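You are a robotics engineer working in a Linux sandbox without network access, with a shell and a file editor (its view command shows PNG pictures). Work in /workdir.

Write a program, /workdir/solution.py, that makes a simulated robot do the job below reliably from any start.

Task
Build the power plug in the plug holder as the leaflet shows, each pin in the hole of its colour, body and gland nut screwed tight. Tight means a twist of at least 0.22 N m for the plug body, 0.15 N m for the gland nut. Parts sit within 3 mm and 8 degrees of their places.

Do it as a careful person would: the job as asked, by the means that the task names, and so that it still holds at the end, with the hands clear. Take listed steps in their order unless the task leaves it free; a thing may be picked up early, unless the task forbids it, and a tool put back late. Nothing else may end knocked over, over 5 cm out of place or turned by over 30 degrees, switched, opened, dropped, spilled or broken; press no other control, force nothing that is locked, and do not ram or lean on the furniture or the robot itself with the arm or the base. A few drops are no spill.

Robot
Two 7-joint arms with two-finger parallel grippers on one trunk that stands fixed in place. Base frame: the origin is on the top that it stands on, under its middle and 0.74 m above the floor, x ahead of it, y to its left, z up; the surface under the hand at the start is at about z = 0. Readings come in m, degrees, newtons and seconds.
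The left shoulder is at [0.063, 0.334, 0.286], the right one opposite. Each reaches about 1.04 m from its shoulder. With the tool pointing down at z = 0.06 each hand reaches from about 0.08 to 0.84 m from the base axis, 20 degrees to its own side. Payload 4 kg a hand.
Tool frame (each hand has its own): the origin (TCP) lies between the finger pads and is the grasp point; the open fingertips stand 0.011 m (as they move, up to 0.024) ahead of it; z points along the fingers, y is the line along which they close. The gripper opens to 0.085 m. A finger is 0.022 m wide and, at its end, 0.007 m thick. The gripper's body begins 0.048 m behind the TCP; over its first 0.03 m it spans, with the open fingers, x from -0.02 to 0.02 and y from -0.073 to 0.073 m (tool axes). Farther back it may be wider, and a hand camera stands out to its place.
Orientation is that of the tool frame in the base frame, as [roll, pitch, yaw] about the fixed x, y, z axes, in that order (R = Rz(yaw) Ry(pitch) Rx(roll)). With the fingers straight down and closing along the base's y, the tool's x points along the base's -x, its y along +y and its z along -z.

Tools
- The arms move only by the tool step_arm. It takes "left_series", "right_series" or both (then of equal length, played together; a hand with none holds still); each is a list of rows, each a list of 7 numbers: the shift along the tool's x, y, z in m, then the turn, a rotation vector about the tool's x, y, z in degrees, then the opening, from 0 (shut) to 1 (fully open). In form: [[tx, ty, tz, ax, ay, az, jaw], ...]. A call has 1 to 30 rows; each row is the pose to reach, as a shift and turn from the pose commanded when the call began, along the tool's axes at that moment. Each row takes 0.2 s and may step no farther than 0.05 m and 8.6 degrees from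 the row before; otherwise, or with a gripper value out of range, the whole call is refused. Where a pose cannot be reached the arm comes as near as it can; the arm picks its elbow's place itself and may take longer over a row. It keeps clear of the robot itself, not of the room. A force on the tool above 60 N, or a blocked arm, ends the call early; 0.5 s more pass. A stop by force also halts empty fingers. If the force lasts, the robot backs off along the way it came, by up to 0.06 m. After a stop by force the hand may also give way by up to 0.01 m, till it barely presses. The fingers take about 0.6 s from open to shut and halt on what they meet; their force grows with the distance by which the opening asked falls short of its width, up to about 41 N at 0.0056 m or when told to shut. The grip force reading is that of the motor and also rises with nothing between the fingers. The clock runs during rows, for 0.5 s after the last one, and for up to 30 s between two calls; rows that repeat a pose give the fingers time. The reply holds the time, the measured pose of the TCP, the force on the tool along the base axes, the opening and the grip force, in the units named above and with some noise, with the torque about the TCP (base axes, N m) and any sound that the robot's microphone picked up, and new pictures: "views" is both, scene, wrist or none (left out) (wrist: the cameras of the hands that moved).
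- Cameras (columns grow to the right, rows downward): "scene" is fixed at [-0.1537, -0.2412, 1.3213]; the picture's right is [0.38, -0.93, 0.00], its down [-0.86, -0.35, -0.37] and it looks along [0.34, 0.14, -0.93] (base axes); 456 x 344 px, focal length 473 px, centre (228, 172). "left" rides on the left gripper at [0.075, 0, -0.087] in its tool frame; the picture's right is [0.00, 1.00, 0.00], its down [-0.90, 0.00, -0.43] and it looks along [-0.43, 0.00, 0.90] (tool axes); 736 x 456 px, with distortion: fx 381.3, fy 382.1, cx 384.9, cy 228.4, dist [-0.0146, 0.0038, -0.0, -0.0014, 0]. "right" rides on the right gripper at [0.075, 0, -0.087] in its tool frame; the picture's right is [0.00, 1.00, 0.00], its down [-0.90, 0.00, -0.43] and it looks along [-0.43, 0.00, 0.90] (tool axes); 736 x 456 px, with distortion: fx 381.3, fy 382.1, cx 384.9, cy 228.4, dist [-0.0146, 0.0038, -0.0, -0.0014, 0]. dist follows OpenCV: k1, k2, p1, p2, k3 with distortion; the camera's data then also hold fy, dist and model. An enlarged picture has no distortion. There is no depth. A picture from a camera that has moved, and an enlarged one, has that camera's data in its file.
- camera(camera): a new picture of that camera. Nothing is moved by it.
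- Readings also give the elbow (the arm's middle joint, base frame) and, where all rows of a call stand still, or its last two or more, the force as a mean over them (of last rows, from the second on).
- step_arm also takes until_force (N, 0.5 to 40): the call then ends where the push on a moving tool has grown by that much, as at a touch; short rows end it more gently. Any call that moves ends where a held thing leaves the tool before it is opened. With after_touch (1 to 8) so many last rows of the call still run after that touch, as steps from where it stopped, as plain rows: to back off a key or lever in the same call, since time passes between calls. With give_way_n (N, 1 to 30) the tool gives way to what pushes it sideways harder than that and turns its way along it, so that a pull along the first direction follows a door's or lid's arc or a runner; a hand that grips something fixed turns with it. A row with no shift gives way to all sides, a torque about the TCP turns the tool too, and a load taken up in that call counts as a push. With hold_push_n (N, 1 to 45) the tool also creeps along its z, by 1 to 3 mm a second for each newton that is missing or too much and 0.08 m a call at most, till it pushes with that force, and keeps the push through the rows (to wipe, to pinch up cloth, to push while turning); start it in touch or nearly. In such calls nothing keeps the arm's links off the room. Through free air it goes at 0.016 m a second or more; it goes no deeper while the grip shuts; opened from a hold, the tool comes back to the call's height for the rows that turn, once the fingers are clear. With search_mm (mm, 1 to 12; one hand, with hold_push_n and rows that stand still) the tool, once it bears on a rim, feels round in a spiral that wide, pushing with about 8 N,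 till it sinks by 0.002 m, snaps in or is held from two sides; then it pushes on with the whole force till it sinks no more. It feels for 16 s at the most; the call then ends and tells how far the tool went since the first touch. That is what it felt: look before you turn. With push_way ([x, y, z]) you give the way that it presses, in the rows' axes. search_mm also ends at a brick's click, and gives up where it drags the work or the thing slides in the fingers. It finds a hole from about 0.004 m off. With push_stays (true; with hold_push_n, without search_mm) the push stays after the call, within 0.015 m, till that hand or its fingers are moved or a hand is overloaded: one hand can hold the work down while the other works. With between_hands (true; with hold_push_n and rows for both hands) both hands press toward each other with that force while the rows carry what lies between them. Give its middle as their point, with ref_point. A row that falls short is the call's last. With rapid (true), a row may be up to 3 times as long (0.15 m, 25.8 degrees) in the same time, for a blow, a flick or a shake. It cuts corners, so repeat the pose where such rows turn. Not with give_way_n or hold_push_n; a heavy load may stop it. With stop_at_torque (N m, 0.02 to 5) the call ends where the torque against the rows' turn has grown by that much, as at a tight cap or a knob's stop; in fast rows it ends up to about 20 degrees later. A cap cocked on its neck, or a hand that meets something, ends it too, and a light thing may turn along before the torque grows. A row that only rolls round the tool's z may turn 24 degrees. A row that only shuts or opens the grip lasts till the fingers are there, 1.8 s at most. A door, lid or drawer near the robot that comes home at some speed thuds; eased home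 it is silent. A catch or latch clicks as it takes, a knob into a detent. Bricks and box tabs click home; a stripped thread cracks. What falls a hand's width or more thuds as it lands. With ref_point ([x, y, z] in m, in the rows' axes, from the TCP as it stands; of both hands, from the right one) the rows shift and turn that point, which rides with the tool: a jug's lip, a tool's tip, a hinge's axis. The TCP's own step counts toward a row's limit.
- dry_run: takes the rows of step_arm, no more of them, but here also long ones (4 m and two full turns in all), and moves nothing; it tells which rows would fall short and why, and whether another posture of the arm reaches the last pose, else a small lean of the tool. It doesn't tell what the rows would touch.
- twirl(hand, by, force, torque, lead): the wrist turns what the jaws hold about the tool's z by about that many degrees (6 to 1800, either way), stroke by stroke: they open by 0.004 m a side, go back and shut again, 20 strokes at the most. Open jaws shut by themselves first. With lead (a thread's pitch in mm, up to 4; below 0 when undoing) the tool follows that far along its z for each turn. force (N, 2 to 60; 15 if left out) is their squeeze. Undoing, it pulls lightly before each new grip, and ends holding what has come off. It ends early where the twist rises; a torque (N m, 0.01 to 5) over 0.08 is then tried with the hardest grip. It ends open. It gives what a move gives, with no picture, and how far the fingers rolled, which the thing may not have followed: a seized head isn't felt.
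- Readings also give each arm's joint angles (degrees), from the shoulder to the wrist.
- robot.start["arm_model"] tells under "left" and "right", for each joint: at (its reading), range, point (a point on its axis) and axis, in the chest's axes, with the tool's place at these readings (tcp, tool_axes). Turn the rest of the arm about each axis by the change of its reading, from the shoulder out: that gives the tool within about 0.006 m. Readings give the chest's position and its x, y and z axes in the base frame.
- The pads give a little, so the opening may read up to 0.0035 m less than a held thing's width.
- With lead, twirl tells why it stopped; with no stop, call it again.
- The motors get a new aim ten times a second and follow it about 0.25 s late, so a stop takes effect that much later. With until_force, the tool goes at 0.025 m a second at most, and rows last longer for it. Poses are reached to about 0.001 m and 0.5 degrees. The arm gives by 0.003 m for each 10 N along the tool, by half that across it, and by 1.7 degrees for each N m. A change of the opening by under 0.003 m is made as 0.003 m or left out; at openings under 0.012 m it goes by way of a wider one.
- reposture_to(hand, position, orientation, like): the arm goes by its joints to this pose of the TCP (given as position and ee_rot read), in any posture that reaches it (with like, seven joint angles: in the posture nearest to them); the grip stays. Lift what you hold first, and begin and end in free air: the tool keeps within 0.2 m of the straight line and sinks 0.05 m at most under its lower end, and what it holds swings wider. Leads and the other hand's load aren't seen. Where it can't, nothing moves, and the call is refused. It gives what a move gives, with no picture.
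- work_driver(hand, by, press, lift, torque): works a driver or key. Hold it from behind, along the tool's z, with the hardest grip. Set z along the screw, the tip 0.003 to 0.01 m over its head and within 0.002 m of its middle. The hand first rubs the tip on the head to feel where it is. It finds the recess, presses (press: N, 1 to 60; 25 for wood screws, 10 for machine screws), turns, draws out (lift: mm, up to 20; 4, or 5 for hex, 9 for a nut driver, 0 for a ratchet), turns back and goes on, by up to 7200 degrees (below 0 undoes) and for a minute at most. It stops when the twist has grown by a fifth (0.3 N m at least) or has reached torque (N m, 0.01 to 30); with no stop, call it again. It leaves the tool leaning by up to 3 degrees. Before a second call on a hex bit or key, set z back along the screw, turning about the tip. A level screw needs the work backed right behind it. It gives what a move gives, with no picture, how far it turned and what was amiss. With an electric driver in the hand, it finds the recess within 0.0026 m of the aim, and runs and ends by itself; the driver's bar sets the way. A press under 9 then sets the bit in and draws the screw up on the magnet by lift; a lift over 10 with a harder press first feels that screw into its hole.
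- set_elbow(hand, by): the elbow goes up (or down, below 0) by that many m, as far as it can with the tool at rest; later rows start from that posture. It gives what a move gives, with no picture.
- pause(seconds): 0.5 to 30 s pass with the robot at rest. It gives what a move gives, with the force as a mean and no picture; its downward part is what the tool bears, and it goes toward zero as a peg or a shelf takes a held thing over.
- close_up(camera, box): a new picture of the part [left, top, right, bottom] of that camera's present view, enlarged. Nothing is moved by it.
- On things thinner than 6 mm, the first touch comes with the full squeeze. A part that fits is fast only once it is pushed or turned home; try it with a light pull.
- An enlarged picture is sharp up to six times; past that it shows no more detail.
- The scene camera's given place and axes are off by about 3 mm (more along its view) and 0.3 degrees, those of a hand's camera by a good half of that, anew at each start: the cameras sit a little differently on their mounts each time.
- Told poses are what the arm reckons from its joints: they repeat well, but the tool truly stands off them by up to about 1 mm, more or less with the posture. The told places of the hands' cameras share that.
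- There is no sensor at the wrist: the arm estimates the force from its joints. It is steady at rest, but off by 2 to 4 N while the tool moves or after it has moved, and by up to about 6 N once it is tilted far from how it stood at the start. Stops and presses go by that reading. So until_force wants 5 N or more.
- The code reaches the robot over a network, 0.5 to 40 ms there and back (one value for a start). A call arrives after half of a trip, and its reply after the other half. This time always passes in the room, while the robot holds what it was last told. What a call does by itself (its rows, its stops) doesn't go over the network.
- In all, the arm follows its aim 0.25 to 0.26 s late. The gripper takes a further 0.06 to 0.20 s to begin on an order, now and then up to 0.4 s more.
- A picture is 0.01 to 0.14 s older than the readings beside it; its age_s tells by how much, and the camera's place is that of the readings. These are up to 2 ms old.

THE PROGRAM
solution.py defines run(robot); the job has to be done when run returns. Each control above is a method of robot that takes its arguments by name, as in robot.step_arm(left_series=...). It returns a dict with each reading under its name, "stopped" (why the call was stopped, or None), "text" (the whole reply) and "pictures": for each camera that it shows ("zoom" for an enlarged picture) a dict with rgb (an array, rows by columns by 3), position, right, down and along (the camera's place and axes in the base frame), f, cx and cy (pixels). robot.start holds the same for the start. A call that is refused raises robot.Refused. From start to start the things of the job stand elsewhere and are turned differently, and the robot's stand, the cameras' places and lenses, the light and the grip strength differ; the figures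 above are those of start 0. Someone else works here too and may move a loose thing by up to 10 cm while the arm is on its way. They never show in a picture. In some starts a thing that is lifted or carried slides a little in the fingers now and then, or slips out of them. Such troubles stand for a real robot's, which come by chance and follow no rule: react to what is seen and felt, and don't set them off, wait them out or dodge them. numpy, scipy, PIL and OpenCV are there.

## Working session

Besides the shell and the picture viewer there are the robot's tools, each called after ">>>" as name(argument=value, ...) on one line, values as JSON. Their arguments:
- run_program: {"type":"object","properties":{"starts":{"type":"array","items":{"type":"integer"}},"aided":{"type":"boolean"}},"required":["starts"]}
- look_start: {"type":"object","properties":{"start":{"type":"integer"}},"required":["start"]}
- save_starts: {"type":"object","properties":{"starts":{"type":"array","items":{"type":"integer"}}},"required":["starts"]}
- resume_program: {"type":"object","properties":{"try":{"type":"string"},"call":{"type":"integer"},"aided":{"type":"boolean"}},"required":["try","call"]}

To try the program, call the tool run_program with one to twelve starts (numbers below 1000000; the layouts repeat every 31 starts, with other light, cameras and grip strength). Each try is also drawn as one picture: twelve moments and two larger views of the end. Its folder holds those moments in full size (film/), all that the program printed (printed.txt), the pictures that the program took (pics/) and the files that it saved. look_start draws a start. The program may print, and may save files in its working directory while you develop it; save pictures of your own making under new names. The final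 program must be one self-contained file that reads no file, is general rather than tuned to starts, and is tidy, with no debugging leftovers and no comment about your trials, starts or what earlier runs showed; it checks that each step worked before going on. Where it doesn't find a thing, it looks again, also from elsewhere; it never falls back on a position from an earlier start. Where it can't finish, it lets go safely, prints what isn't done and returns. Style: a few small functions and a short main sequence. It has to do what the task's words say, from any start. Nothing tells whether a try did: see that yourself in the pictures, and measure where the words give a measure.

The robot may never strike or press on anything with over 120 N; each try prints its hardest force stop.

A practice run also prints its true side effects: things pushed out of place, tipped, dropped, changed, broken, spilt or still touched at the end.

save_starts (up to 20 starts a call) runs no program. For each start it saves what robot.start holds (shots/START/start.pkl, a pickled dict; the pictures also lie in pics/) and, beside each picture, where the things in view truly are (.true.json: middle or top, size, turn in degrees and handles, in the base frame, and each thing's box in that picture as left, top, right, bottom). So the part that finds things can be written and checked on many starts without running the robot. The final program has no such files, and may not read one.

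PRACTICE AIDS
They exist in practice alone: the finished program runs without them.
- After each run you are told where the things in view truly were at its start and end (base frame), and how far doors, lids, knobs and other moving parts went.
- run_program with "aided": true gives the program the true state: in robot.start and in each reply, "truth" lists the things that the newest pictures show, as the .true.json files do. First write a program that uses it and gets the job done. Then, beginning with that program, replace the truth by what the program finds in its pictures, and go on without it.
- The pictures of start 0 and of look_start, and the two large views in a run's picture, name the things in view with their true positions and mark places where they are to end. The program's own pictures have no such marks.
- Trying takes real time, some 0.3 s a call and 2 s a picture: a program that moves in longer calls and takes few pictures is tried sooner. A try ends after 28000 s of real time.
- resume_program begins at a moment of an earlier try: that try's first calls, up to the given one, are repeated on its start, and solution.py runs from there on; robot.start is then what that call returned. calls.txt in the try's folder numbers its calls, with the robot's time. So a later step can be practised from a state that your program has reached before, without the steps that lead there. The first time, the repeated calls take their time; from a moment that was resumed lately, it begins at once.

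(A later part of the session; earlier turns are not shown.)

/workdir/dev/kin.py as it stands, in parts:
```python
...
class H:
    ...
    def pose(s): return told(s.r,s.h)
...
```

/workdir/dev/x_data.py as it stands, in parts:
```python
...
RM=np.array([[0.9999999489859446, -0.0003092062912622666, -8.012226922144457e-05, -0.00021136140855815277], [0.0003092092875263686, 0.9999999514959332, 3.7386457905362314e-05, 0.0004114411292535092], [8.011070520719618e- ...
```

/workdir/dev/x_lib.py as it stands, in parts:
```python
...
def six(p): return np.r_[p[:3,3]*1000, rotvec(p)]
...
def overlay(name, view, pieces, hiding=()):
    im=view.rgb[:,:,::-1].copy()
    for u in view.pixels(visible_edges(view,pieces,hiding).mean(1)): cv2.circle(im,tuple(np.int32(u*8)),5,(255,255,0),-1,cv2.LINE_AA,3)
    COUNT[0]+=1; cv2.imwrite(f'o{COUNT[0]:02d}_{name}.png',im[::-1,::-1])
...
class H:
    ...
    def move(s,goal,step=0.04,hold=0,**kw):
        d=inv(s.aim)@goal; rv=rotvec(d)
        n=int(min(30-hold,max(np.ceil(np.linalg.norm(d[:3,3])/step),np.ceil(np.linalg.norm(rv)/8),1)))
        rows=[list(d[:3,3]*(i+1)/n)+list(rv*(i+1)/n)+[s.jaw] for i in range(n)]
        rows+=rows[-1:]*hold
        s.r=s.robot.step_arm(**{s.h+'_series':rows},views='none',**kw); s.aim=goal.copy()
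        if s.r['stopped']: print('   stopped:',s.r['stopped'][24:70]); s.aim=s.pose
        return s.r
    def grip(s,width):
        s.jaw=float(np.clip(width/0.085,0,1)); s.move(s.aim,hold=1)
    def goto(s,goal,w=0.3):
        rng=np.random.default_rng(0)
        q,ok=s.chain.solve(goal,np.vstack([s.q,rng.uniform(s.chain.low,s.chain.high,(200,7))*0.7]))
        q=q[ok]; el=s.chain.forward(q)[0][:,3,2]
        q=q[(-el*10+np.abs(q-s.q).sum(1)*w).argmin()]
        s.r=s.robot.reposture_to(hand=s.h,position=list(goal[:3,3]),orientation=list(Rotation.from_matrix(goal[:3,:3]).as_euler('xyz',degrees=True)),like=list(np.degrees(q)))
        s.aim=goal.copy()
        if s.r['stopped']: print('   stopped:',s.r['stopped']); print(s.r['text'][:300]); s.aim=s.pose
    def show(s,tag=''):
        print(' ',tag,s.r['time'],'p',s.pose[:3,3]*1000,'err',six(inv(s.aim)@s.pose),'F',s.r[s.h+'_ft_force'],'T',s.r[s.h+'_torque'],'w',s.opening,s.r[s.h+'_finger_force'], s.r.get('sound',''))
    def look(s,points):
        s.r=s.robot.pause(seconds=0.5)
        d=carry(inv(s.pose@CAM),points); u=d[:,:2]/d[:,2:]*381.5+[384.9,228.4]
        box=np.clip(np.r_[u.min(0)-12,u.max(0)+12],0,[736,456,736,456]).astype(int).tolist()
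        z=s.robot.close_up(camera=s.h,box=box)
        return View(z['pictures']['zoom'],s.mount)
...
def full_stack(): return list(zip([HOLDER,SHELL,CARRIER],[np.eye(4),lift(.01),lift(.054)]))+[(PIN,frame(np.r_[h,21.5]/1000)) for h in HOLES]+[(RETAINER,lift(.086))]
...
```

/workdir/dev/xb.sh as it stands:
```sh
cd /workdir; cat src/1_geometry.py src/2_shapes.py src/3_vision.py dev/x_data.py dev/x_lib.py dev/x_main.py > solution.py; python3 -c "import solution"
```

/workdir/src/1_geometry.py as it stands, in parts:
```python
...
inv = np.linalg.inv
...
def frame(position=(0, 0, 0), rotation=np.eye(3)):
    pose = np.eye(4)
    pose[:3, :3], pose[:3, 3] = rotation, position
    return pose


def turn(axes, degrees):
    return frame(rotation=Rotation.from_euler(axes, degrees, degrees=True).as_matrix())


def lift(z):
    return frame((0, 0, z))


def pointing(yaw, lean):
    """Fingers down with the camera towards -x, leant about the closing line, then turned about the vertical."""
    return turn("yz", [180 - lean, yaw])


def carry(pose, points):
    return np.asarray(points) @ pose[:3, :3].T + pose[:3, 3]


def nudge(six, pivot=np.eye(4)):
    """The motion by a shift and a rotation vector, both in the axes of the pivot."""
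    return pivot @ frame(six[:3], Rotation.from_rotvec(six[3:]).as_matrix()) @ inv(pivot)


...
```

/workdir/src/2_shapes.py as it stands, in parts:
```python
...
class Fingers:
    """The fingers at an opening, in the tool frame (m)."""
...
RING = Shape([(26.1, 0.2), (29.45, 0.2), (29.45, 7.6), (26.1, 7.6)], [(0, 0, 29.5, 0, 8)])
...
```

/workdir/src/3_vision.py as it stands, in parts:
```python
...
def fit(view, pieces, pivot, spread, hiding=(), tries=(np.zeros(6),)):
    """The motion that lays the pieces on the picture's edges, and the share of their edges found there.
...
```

View /workdir/dev/a.png

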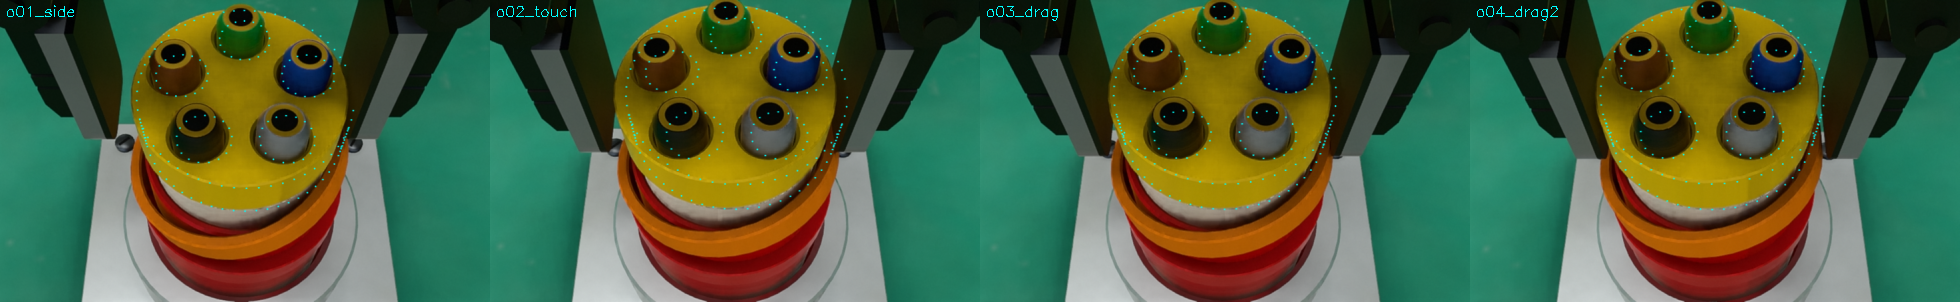

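```bash
cd /workdir && cat > dev/x_main.py <<'EOF'
def run(robot):
    R=H(robot,'right'); R.mount=RM
    holder=frame([0.2375,0.1252,0.0009])@turn('z',180); stack=full_stack(); below=[(s,holder@p) for s,p in stack]
    W=0.0495; R.grip(0.056)
    top=lambda y,z: frame([0.2372,0.1246+y/1000,z/1000+0.0008+Fingers(W).tip])@pointing(180,0)
    def snap(n):
        R.show(n); print('tip z',(R.pose[2,3]-Fingers(R.opening).tip)*1000-0.8); print([(t['centre'],t['tilt']) for t in robot.camera(camera='right')['truth'] if 'ring' in t['name']])
    R.move(top(0,110)); R.move(top(0,88)); R.grip(W); snap('side')
    for f in (8,16,28):
        R.move(top(0,68),until_force=f,step=0.002); snap(f)
    v=R.look(carry(holder@lift(.07),RING.hull*1.3)); overlay('n',v,below[8:],R.fingers)
EOF
sh dev/xb.sh
```

```text
(no output)
```

>>> resume_program(try="020_start0", call=274, aided=true)

```text
start 0: the program ran to its end; ended at 339 s after 13 calls; force stops 0; side effects: pp shell is still touched; pp retainer is still touched; pp seal is still touched; picture: runs/023_start0/film.png
truly, at the start (base frame, m): plug shell middle [0.262, 0.005, 0.032], turned 169.0 degrees; contact carrier middle [0.109, 0.142, 0.015], turned 171.0 degrees; green contact pin middle [0.23, -0.248, 0.049], turned -90.0 degrees; brown contact pin middle [0.23, -0.134, 0.048], turned -90.0 degrees; black contact pin middle [0.23, -0.286, 0.048], turned -90.0 degrees; grey contact pin middle [0.23, -0.172, 0.048], turned -90.0 degrees; blue contact pin middle [0.23, -0.21, 0.048], turned -90.0 degrees; pin retainer middle [0.408, 0.107, 0.006], turned -23.0 degrees; sealing ring middle [0.109, 0.029, 0.004], turned 86.0 degrees; clamping cage middle [0.447, -0.342, 0.012], turned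 -158.0 degrees; cable grommet middle [0.403, -0.171, 0.013], turned -177.0 degrees; plug body middle [0.317, 0.335, 0.03], turned 155.0 degrees; gland nut middle [0.103, -0.141, 0.017], turned -160.0 degrees; leaflet middle [0.594, 0.055, 0.133], turned -94.0 degrees; parts carton middle [0.605, -0.34, 0.075], turned -92.0 degrees
truly, at the end (base frame, m): plug shell middle [0.238, 0.124, 0.042], turned -90.0 degrees; contact carrier middle [0.239, 0.125, 0.069], turned -91.0 degrees; green contact pin middle [0.225, 0.125, 0.062], turned -74.0 degrees; brown contact pin middle [0.235, 0.111, 0.063], turned -92.0 degrees; black contact pin middle [0.252, 0.116, 0.063], turned -90.0 degrees; grey contact pin middle [0.252, 0.133, 0.063], turned -92.0 degrees; blue contact pin middle [0.235, 0.139, 0.063], turned -91.0 degrees; pin retainer middle [0.24, 0.125, 0.092], turned -19.0 degrees; sealing ring middle [0.24, 0.123, 0.071], turned 79.0 degrees; clamping cage middle [0.447, -0.342, 0.012], turned -158.0 degrees; cable grommet middle [0.403, -0.171, 0.013], turned -177.0 degrees; plug body middle [0.317, 0.335, 0.03], turned 155.0 degrees; gland nut middle [0.103, -0.141, 0.017], turned -160.0 degrees; leaflet middle [0.594, 0.055, 0.133], turned -94.0 degrees; parts carton middle [0.605, 0.46, 0.075], turned -87.0 degrees
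  side 332.6 p [237.1 124.5 109.8] err [-0.1   0.1  -0.07 -0.2  -0.1  -0.1 ] F [0.3, -1.0, 0.4] T [0.12, -0.04, 0.0] w 0.0495 0.2 
tip z 88.07268088659734
[([0.24, 0.123, 0.071], 17)]
   stopped: hand): the force on the tool changed by as muc
  8 334.6 p [237.2 125.9 102.1] err [-0.  0.  0. -0. -0. -0.] F [1.6, -1.1, 2.6] T [0.32, 0.29, -0.01] w 0.0495 0.8 
tip z 80.37268088659735
[([0.24, 0.123, 0.075], 6)]
  16 336.6 p [237.5 127.1  95.5] err [ 0.3  -2.5  -5.77  0.3   0.2   0.4 ] F [-0.4, 3.9, 11.3] T [0.17, 0.04, -0.11] w 0.0508 4.1 
tip z 74.00858560106175
[([0.24, 0.123, 0.071], 14)]
  28 337.4 p [237.4 127.1  95.4] err [ 0.2  -2.5  -5.67  0.3   0.2   0.4 ] F [-0.5, 4.0, 11.5] T [0.13, 0.03, -0.09] w 0.0508 4.0 
tip z 73.90858560106176
[([0.24, 0.123, 0.071], 14)]
```

```bash
cd /workdir && cat >> dev/x_lib.py <<'EOF'
def ring_trial(robot,depth,jaw,opened,roll=0):
    R=H(robot,'right'); R.mount=RM
    p=frame([0.1061,0.0292,0]); base=R.aim; holder=frame([0.2382,0.1252,0.0009])@turn('z',180); stack=full_stack(); below=[(s,holder@p) for s,p in stack]
    R.move(lift(0.02)@base); R.grip(0.016); wall=frame([0,0.0265,0.0250+0.008-depth-base[2,3]])@base
    R.move(lift(0.015)@wall); R.move(wall,step=0.005); R.grip(jaw); R.show('wall'); g=turn('z',180)@inv(p)@R.pose
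    R.move(lift(0.12)@R.aim); R.goto(lift(0.062)@holder@lift(0.057)@g); held=R.pose@inv(g)
    v=R.look(np.vstack([carry(held,RING.hull),carry(holder@lift(.035),RING.hull*1.3)]))
    m,sc=fit(v,[(RING,held)],R.pose,[1.5,0.5,1.5,0.3,2,.01],R.fingers+below); held=m@held; print('ring',six(inv(R.pose)@held),sc)
    overlay('r',v,below+[(RING,held)],R.fingers)
    x=(inv(R.pose)@held)[0,3]
    goal=frame([0.2373,0.1253,0.1300+abs(roll)*0.0001])@pointing(180,0)@frame([-x,-0.0265,0])
    goal=nudge(np.r_[0,0,0,np.radians(roll),0,0],goal@frame([0,0,0.022]))@goal
    R.move(lift(0.004)@goal); R.move(goal,hold=1); R.show('at')
    R.grip(opened); R.move(lift(0.03)@R.aim);  print([(t['centre'],t['tilt']) for t in robot.camera(camera='right')['truth'] if 'ring' in t['name']])
EOF
cat > dev/x_main.py <<'EOF'
def run(robot): ring_trial(robot,0.003,0,0.085)
EOF
sh dev/xb.sh
```

```text
(no output)
```

>>> resume_program(try="013_start0", call=190, aided=true)

```text
start 0: the program ran to its end; ended at 258 s after 14 calls; force stops 0; side effects: none; picture: runs/024_start0/film.png
truly, at the start (base frame, m): plug shell middle [0.262, 0.005, 0.032], turned 169.0 degrees; contact carrier middle [0.109, 0.142, 0.015], turned 171.0 degrees; green contact pin middle [0.23, -0.248, 0.049], turned -90.0 degrees; brown contact pin middle [0.23, -0.134, 0.048], turned -90.0 degrees; black contact pin middle [0.23, -0.286, 0.048], turned -90.0 degrees; grey contact pin middle [0.23, -0.172, 0.048], turned -90.0 degrees; blue contact pin middle [0.23, -0.21, 0.048], turned -90.0 degrees; pin retainer middle [0.408, 0.107, 0.006], turned -23.0 degrees; sealing ring middle [0.109, 0.029, 0.004], turned 86.0 degrees; clamping cage middle [0.447, -0.342, 0.012], turned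 -158.0 degrees; cable grommet middle [0.403, -0.171, 0.013], turned -177.0 degrees; plug body middle [0.317, 0.335, 0.03], turned 155.0 degrees; gland nut middle [0.103, -0.141, 0.017], turned -160.0 degrees; leaflet middle [0.594, 0.055, 0.133], turned -94.0 degrees; parts carton middle [0.605, -0.34, 0.075], turned -92.0 degrees
truly, at the end (base frame, m): plug shell middle [0.238, 0.125, 0.042], turned -90.0 degrees; contact carrier middle [0.239, 0.125, 0.069], turned -91.0 degrees; green contact pin middle [0.225, 0.125, 0.062], turned -73.0 degrees; brown contact pin middle [0.235, 0.11, 0.063], turned -92.0 degrees; black contact pin middle [0.252, 0.116, 0.063], turned -90.0 degrees; grey contact pin middle [0.252, 0.134, 0.063], turned -91.0 degrees; blue contact pin middle [0.235, 0.139, 0.063], turned -91.0 degrees; pin retainer middle [0.239, 0.124, 0.092], turned -18.0 degrees; sealing ring middle [0.24, 0.126, 0.069], turned 79.0 degrees; clamping cage middle [0.447, -0.342, 0.012], turned -158.0 degrees; cable grommet middle [0.403, -0.171, 0.013], turned -177.0 degrees; plug body middle [0.317, 0.335, 0.03], turned 155.0 degrees; gland nut middle [0.103, -0.141, 0.017], turned -160.0 degrees; leaflet middle [0.594, 0.055, 0.133], turned -94.0 degrees; parts carton middle [0.605, 0.46, 0.075], turned -87.0 degrees
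  wall 249.7 p [106.   55.6  29.6] err [-0.6 -0.2  0.4 -0.   0.   0. ] F [-0.3, -1.1, 1.4] T [0.07, -0.06, 0.2] w 0.0053 38.0 
ring [ -3.07  26.6   27.25   0.15 179.01  -0.31] 0.606237940594566
  at 255.7 p [240.8 151.5 130. ] err [ 0.43  0.3   0.   -0.1  -0.    0.1 ] F [-0.6, -1.2, 1.8] T [0.03, -0.25, 0.01] w 0.0053 38.4 
[([0.24, 0.126, 0.069], 11)]
```

```bash
cd /workdir && ls && ls dev src runs && cat src/1_geometry.py src/2_shapes.py
```

```text
dev
pics
runs
shots
solution.py
src
start0
dev:
a.png
b.png
ba.py
g1.py
g2.py
g3.py
g4.py
g5.py
g6.py
geo.py
he_left.npy
he_right.npy
kin.py
leaf.png
lib0.py
m.py
meas.py
mont.py
scene_m0.png
scene_m1.png
scene_m2.png
shapes0.py
tab.py
vis.py
x_data.py
x_lib.py
x_main.py
xb.sh

runs:
002_start1
004_start0
005_start0
006_start0
007_start0
008_start0
009_start0
010_start0
011_start0
012_start0
013_start0
014_start0
015_start0
016_start0
017_start0
018_start0
019_start0
020_start0
021_start0
022_start0
023_start0
024_start0

src:
1_geometry.py
2_shapes.py
3_vision.py
"""Builds the power plug in its holder.

Every part is a turned shape of known outline. The hand cameras find the parts by colour and silhouette, and
measure them by fitting their edges. Each part is measured again in the fingers, together with the plug below it,
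just before it goes in, and once more after it was let go.
"""
import itertools
from dataclasses import dataclass, field

import cv2
import numpy as np
from scipy.optimize import linear_sum_assignment
from scipy.spatial.transform import Rotation

inv = np.linalg.inv


class Trouble(Exception):
    """A step did not work out."""


# ---------------------------------------------------------------- poses

def frame(position=(0, 0, 0), rotation=np.eye(3)):
    pose = np.eye(4)
    pose[:3, :3], pose[:3, 3] = rotation, position
    return pose


def turn(axes, degrees):
    return frame(rotation=Rotation.from_euler(axes, degrees, degrees=True).as_matrix())


def lift(z):
    return frame((0, 0, z))


def pointing(yaw, lean):
    """Fingers down with the camera towards -x, leant about the closing line, then turned about the vertical."""
    return turn("yz", [180 - lean, yaw])


def carry(pose, points):
    return np.asarray(points) @ pose[:3, :3].T + pose[:3, 3]


def nudge(six, pivot=np.eye(4)):
    """The motion by a shift and a rotation vector, both in the axes of the pivot."""
    return pivot @ frame(six[:3], Rotation.from_rotvec(six[3:]).as_matrix()) @ inv(pivot)


def rotvec(pose):
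    return Rotation.from_matrix(pose[..., :3, :3]).as_rotvec(degrees=True)


def tilt(pose):
    return np.degrees(np.arccos(np.clip(pose[2, 2], -1, 1)))


def heading(pose):
    return np.degrees(np.arctan2(pose[1, 0] - pose[0, 1], pose[0, 0] + pose[1, 1]))


def wrap(angle, period=360):
    return (angle + period / 2) % period - period / 2


# ---------------------------------------------------------------- the parts' shapes (mm, z up, keys towards +x)

def circle(r, z, x=0.0, y=0.0):
    """A circle as short pieces of edge."""
    angles = np.linspace(0, 2 * np.pi, int(np.clip(3 * r, 14, 60)), endpoint=False)[:, None] + [-0.01, 0.01]
    return np.stack([x + r * np.cos(angles), y + r * np.sin(angles), z + 0 * angles], -1)


def line(*corners):
    """A chain of lines as short pieces of edge."""
    pieces = []
    for a, b in itertools.pairwise(np.array(corners, float)):
        length = np.linalg.norm(b - a)
        count = int(np.clip(length / 1.2, 2, 24))
        pieces.append(a + (b - a) * ((np.arange(count)[:, None] + 0.5) / count + np.array([-0.1, 0.1]) / length)[..., None])
    return np.concatenate(pieces)


def mirrored(*corners):
    return np.concatenate([line(*corners), line(*corners) * [1, -1, 1]])


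class Shape:
    """A turned shape.

    outline: its section as (radius, height); corners given as lists show no rim.
    blocks: what it takes up, as (half length, half width, rounding, bottom, top).
    marks: further edges.  slot: half width and bottom of a cut through the wall."""

    def __init__(self, outline, blocks, marks=(), slot=(0, 0)):
        self.outline, self.blocks, self.slot = np.array(outline, float), np.array(blocks) / 1000, slot
        self.radius, self.height = self.blocks[:, 2].max(), self.blocks[:, 4].max()
        section = cv2.fillPoly(np.zeros((1000, 700), np.uint8), [np.int32(10 * self.outline + [0, 50])], 1)
        self.section = cv2.erode(section, np.ones((5, 5)))
        rims = [circle(*corner) for corner in outline if isinstance(corner, tuple)]
        self.fixed = np.concatenate([*(rim[~self.in_slot(rim[:, 0])] for rim in rims), *marks])
        rounds = circle(7, 0)[:, 0] / 7
        self.hull = np.concatenate([r * rounds + np.sign(rounds) * [a, b, 0] + [0, 0, z]
                                    for a, b, r, *ends in self.blocks for z in ends])

    def in_slot(self, mm):
        return (mm[..., 0] > 0) & (np.abs(mm[..., 1]) < self.slot[0]) & (mm[..., 2] > self.slot[1])

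    def holds(self, points):
        mm = 1000 * points
        row = np.clip(10 * mm[..., 2] + 50.5, 0, 999).astype(int)
        column = np.clip(10 * np.hypot(mm[..., 0], mm[..., 1]) + 0.5, 0, 699).astype(int)
        return (self.section[row, column] > 0) & ~self.in_slot(mm)

    def edges(self, eye):
        """Its rims and marks, and its flanks as they show from the eye, in m."""
        pieces = [self.fixed]
        away, bearing = 1000 * np.hypot(eye[0], eye[1]) + 1e-6, np.arctan2(eye[1], eye[0])
        for (r0, z0), (r1, z1) in itertools.pairwise(self.outline):
            cosine = (r0 + (r1 - r0) / (z1 - z0) * (1000 * eye[2] - z0)) / away if z1 - z0 > 2 else 1
            for angle in bearing + np.arccos(cosine) * np.array([-1, 1]) if abs(cosine) < 0.9 else ():
                pieces.append(line(*[(r * np.cos(angle), r * np.sin(angle), z) for r, z in ((r0, z0), (r1, z1))]))
        return np.concatenate(pieces) / 1000


class Fingers:
    """The fingers at an opening, in the tool frame (m)."""
    OPEN = 0.085

    def __init__(self, opening):
        self.half = opening / 2
        self.tip = np.sqrt(0.0565 ** 2 - (self.half - 0.0058) ** 2) - 0.0323

    def holds(self, points):
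        x, y, back = np.abs(points[..., 0]), np.abs(points[..., 1]) - self.half, self.tip - points[..., 2]
        pad = (x < 0.0115) & (y > 0) & (y < np.where(back > 0.005, 0.014, 0.0075)) & (back > -0.0005)
        return pad | ((x < 0.02) & (back > 0.04) & (y > np.interp(points[..., 2], [-0.05, -0.02], [-self.half, 0])))

    def edges(self, eye):
        """The edges of the pads when fully open, as the hand's own camera sees them."""
        return np.concatenate([mirrored((11, 49.1, 5), (11, 49.1, -26.8), (11, 43.94, -26.8)),
                               mirrored((11, 43.94, 5), (11, 43.94, -26.8), (-11, 43.94, -26.8)),
                               mirrored((-11, 42.66, -26.8), (-11, 42.66, 5)),
                               mirrored((-6, 42.66, 10.6), (6, 42.66, 10.6)),
                               mirrored((10, 43.7, 8.5), (10, 48.1, 8.5))]) / 1000

    def balls(self):
        """Balls (x, y, z, radius) that cover the hand, with a margin."""
        half, tip = self.half, self.tip
        side = [(x, half + y, tip - back, 0.0015) for x in (-0.0105, 0, 0.0105)
                for y, back in ((0.0005, 0.0015), (0.0065, 0.0015), (0.012, 0.008))]
        side += [(x, half + 0.007, tip - back, 0.008) for x in (-0.005, 0.005) for back in (0.016, 0.03)]
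        side += [(0, half + 0.018, tip - 0.05, 0.023), (0, 0.6 * half + 0.032, -0.055, 0.022),
                 (0, 0.056, -0.075, 0.023), (0.05, 0.026, -0.146, 0.034)]
        middle = [(0, 0, -0.088, 0.042), (0, 0, -0.122, 0.048), (0.08, 0, -0.097, 0.027), (0.052, 0, -0.11, 0.02)]
        return np.array(side + [(x, -y, z, r) for x, y, z, r in side] + middle)


class Bare:
    """Only the edges of a shape: it hides nothing."""

    def __init__(self, shape):
        self.edges = shape.edges

    def holds(self, points):
        return np.zeros(points.shape[:-1], bool)


HOLES = [(15.15 * np.cos(a), 15.15 * np.sin(a)) for a in np.radians(72 * np.arange(5))]
PIN_PITCH = 0.038

HOLDER = Shape([[29.85, 10], [38.2, 10], (38.2, 35), (30.9, 35), (29.85, 30.6), (29.85, 10)],
               [(44, 50, 6, 0, 10), (0, 0, 38.2, 0, 35)],
               [mirrored((44, 56, 10), (-44, 56, 10)), mirrored((50, 50, 10), (50, 0, 10)),
                mirrored((-50, 50, 10), (-50, 0, 10)), mirrored((36.9, 9.8, 35), (29.9, 7.9, 35)),
                mirrored((38.3, 0, 10), (38.3, 6.9, 10), (48.25, 6.9, 10), (48.25, 0, 10)),
                *(circle(4, 11.8, x, y) for x in (-40, 40) for y in (-46, 46))], slot=(10.5, 0))
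RACK = Shape([[0, 0], [0, 0]], [(20, 113, 0, 0, 6), (15, 95, 0, 0, 32), (0, 76, 5, 0, 89)], [line((0, 0, 0), (1, 0, 0))])
SHELL = Shape([(24.9, 0), (28.8, 0), [28.8, 39], [29.55, 40.5], (29.55, 47), (25.7, 47), (25.7, 63.3), (25, 64), (23.8, 64),
               (23.1, 63.2), (23.1, 44), (20, 44), [20, 41], [24.9, 41]],
              [(0, 0, 29.5, 0, 47), (0, 0, 25.7, 0, 64)],
              [mirrored((24.9, 6.5, 47), (24.9, 6.5, 63.3), (22.4, 6.2, 63.9), (22.2, 6.2, 47))], slot=(7, 47.5))
CARRIER = Shape([[0, 0], [21.4, 0], (22.55, 1.2), (22.55, 30), [0, 30]], [(0, 0, 22.5, 0, 30)],
                [*(circle(7.08, 30, *hole) for hole in HOLES), circle(5.55, 30, *HOLES[0]),
                 *(circle(4.53, 30, *hole) for hole in HOLES[1:]), mirrored((22, 5.35, 30), (24.8, 5.35, 30), (24.8, 0, 30))])
PIN = Shape([[0, 0], [1.5, 0], (2.6, 2), [2.6, 61], (6.5, 61), (6.5, 63.5), (5.3, 63.5), (5.3, 81.5), (4.1, 83), (2.5, 83),
             [2.5, 75], [0, 75]], [(0, 0, 3, 0, 61), (0, 0, 6.5, 61, 64), (0, 0, 5.3, 64, 83)])
RETAINER = Shape([[0, 0], (24.25, 0.2), (24.25, 11.6), [0, 11.6]], [(0, 0, 24.2, 0, 12)],
                 [circle(5.95, 11.4, *hole) for hole in HOLES])
RING = Shape([(26.1, 0.2), (29.45, 0.2), (29.45, 7.6), (26.1, 7.6)], [(0, 0, 29.5, 0, 8)])
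BODY = Shape([(26.8, 0), (29.4, 0), (29.4, 42), (18.7, 62.5), [18.7, 64.5], [17.2, 64.5], (17.2, 78.8), (14.6, 78.8), [14.6, 60],
              [26.8, 40]], [(0, 0, 29.5, 0, 42), (0, 0, 24.5, 0, 52), (0, 0, 19.5, 0, 63), (0, 0, 17.3, 0, 79)])
CAGE = Shape([(11.85, 0), (14.1, 0), (14.1, 23.4), [13.4, 24], (12.9, 24), (11.85, 23)], [(0, 0, 14.1, 0, 24)])
GROMMET = Shape([[7, 0], [10.7, 0], (11.35, 0.7), [11.35, 16], (13.45, 16), (13.45, 24.3), [12.4, 25], [7.8, 25], (7.05, 24.2)],
                [(0, 0, 11.4, 0, 16), (0, 0, 13.5, 16, 25)])
NUT = Shape([[18, 0], (22.5, 0), (22.5, 28.4), (20.1, 33), (8.92, 33), (8.92, 28.5), [18, 28.5]], [(0, 0, 22.5, 0, 33)])
```

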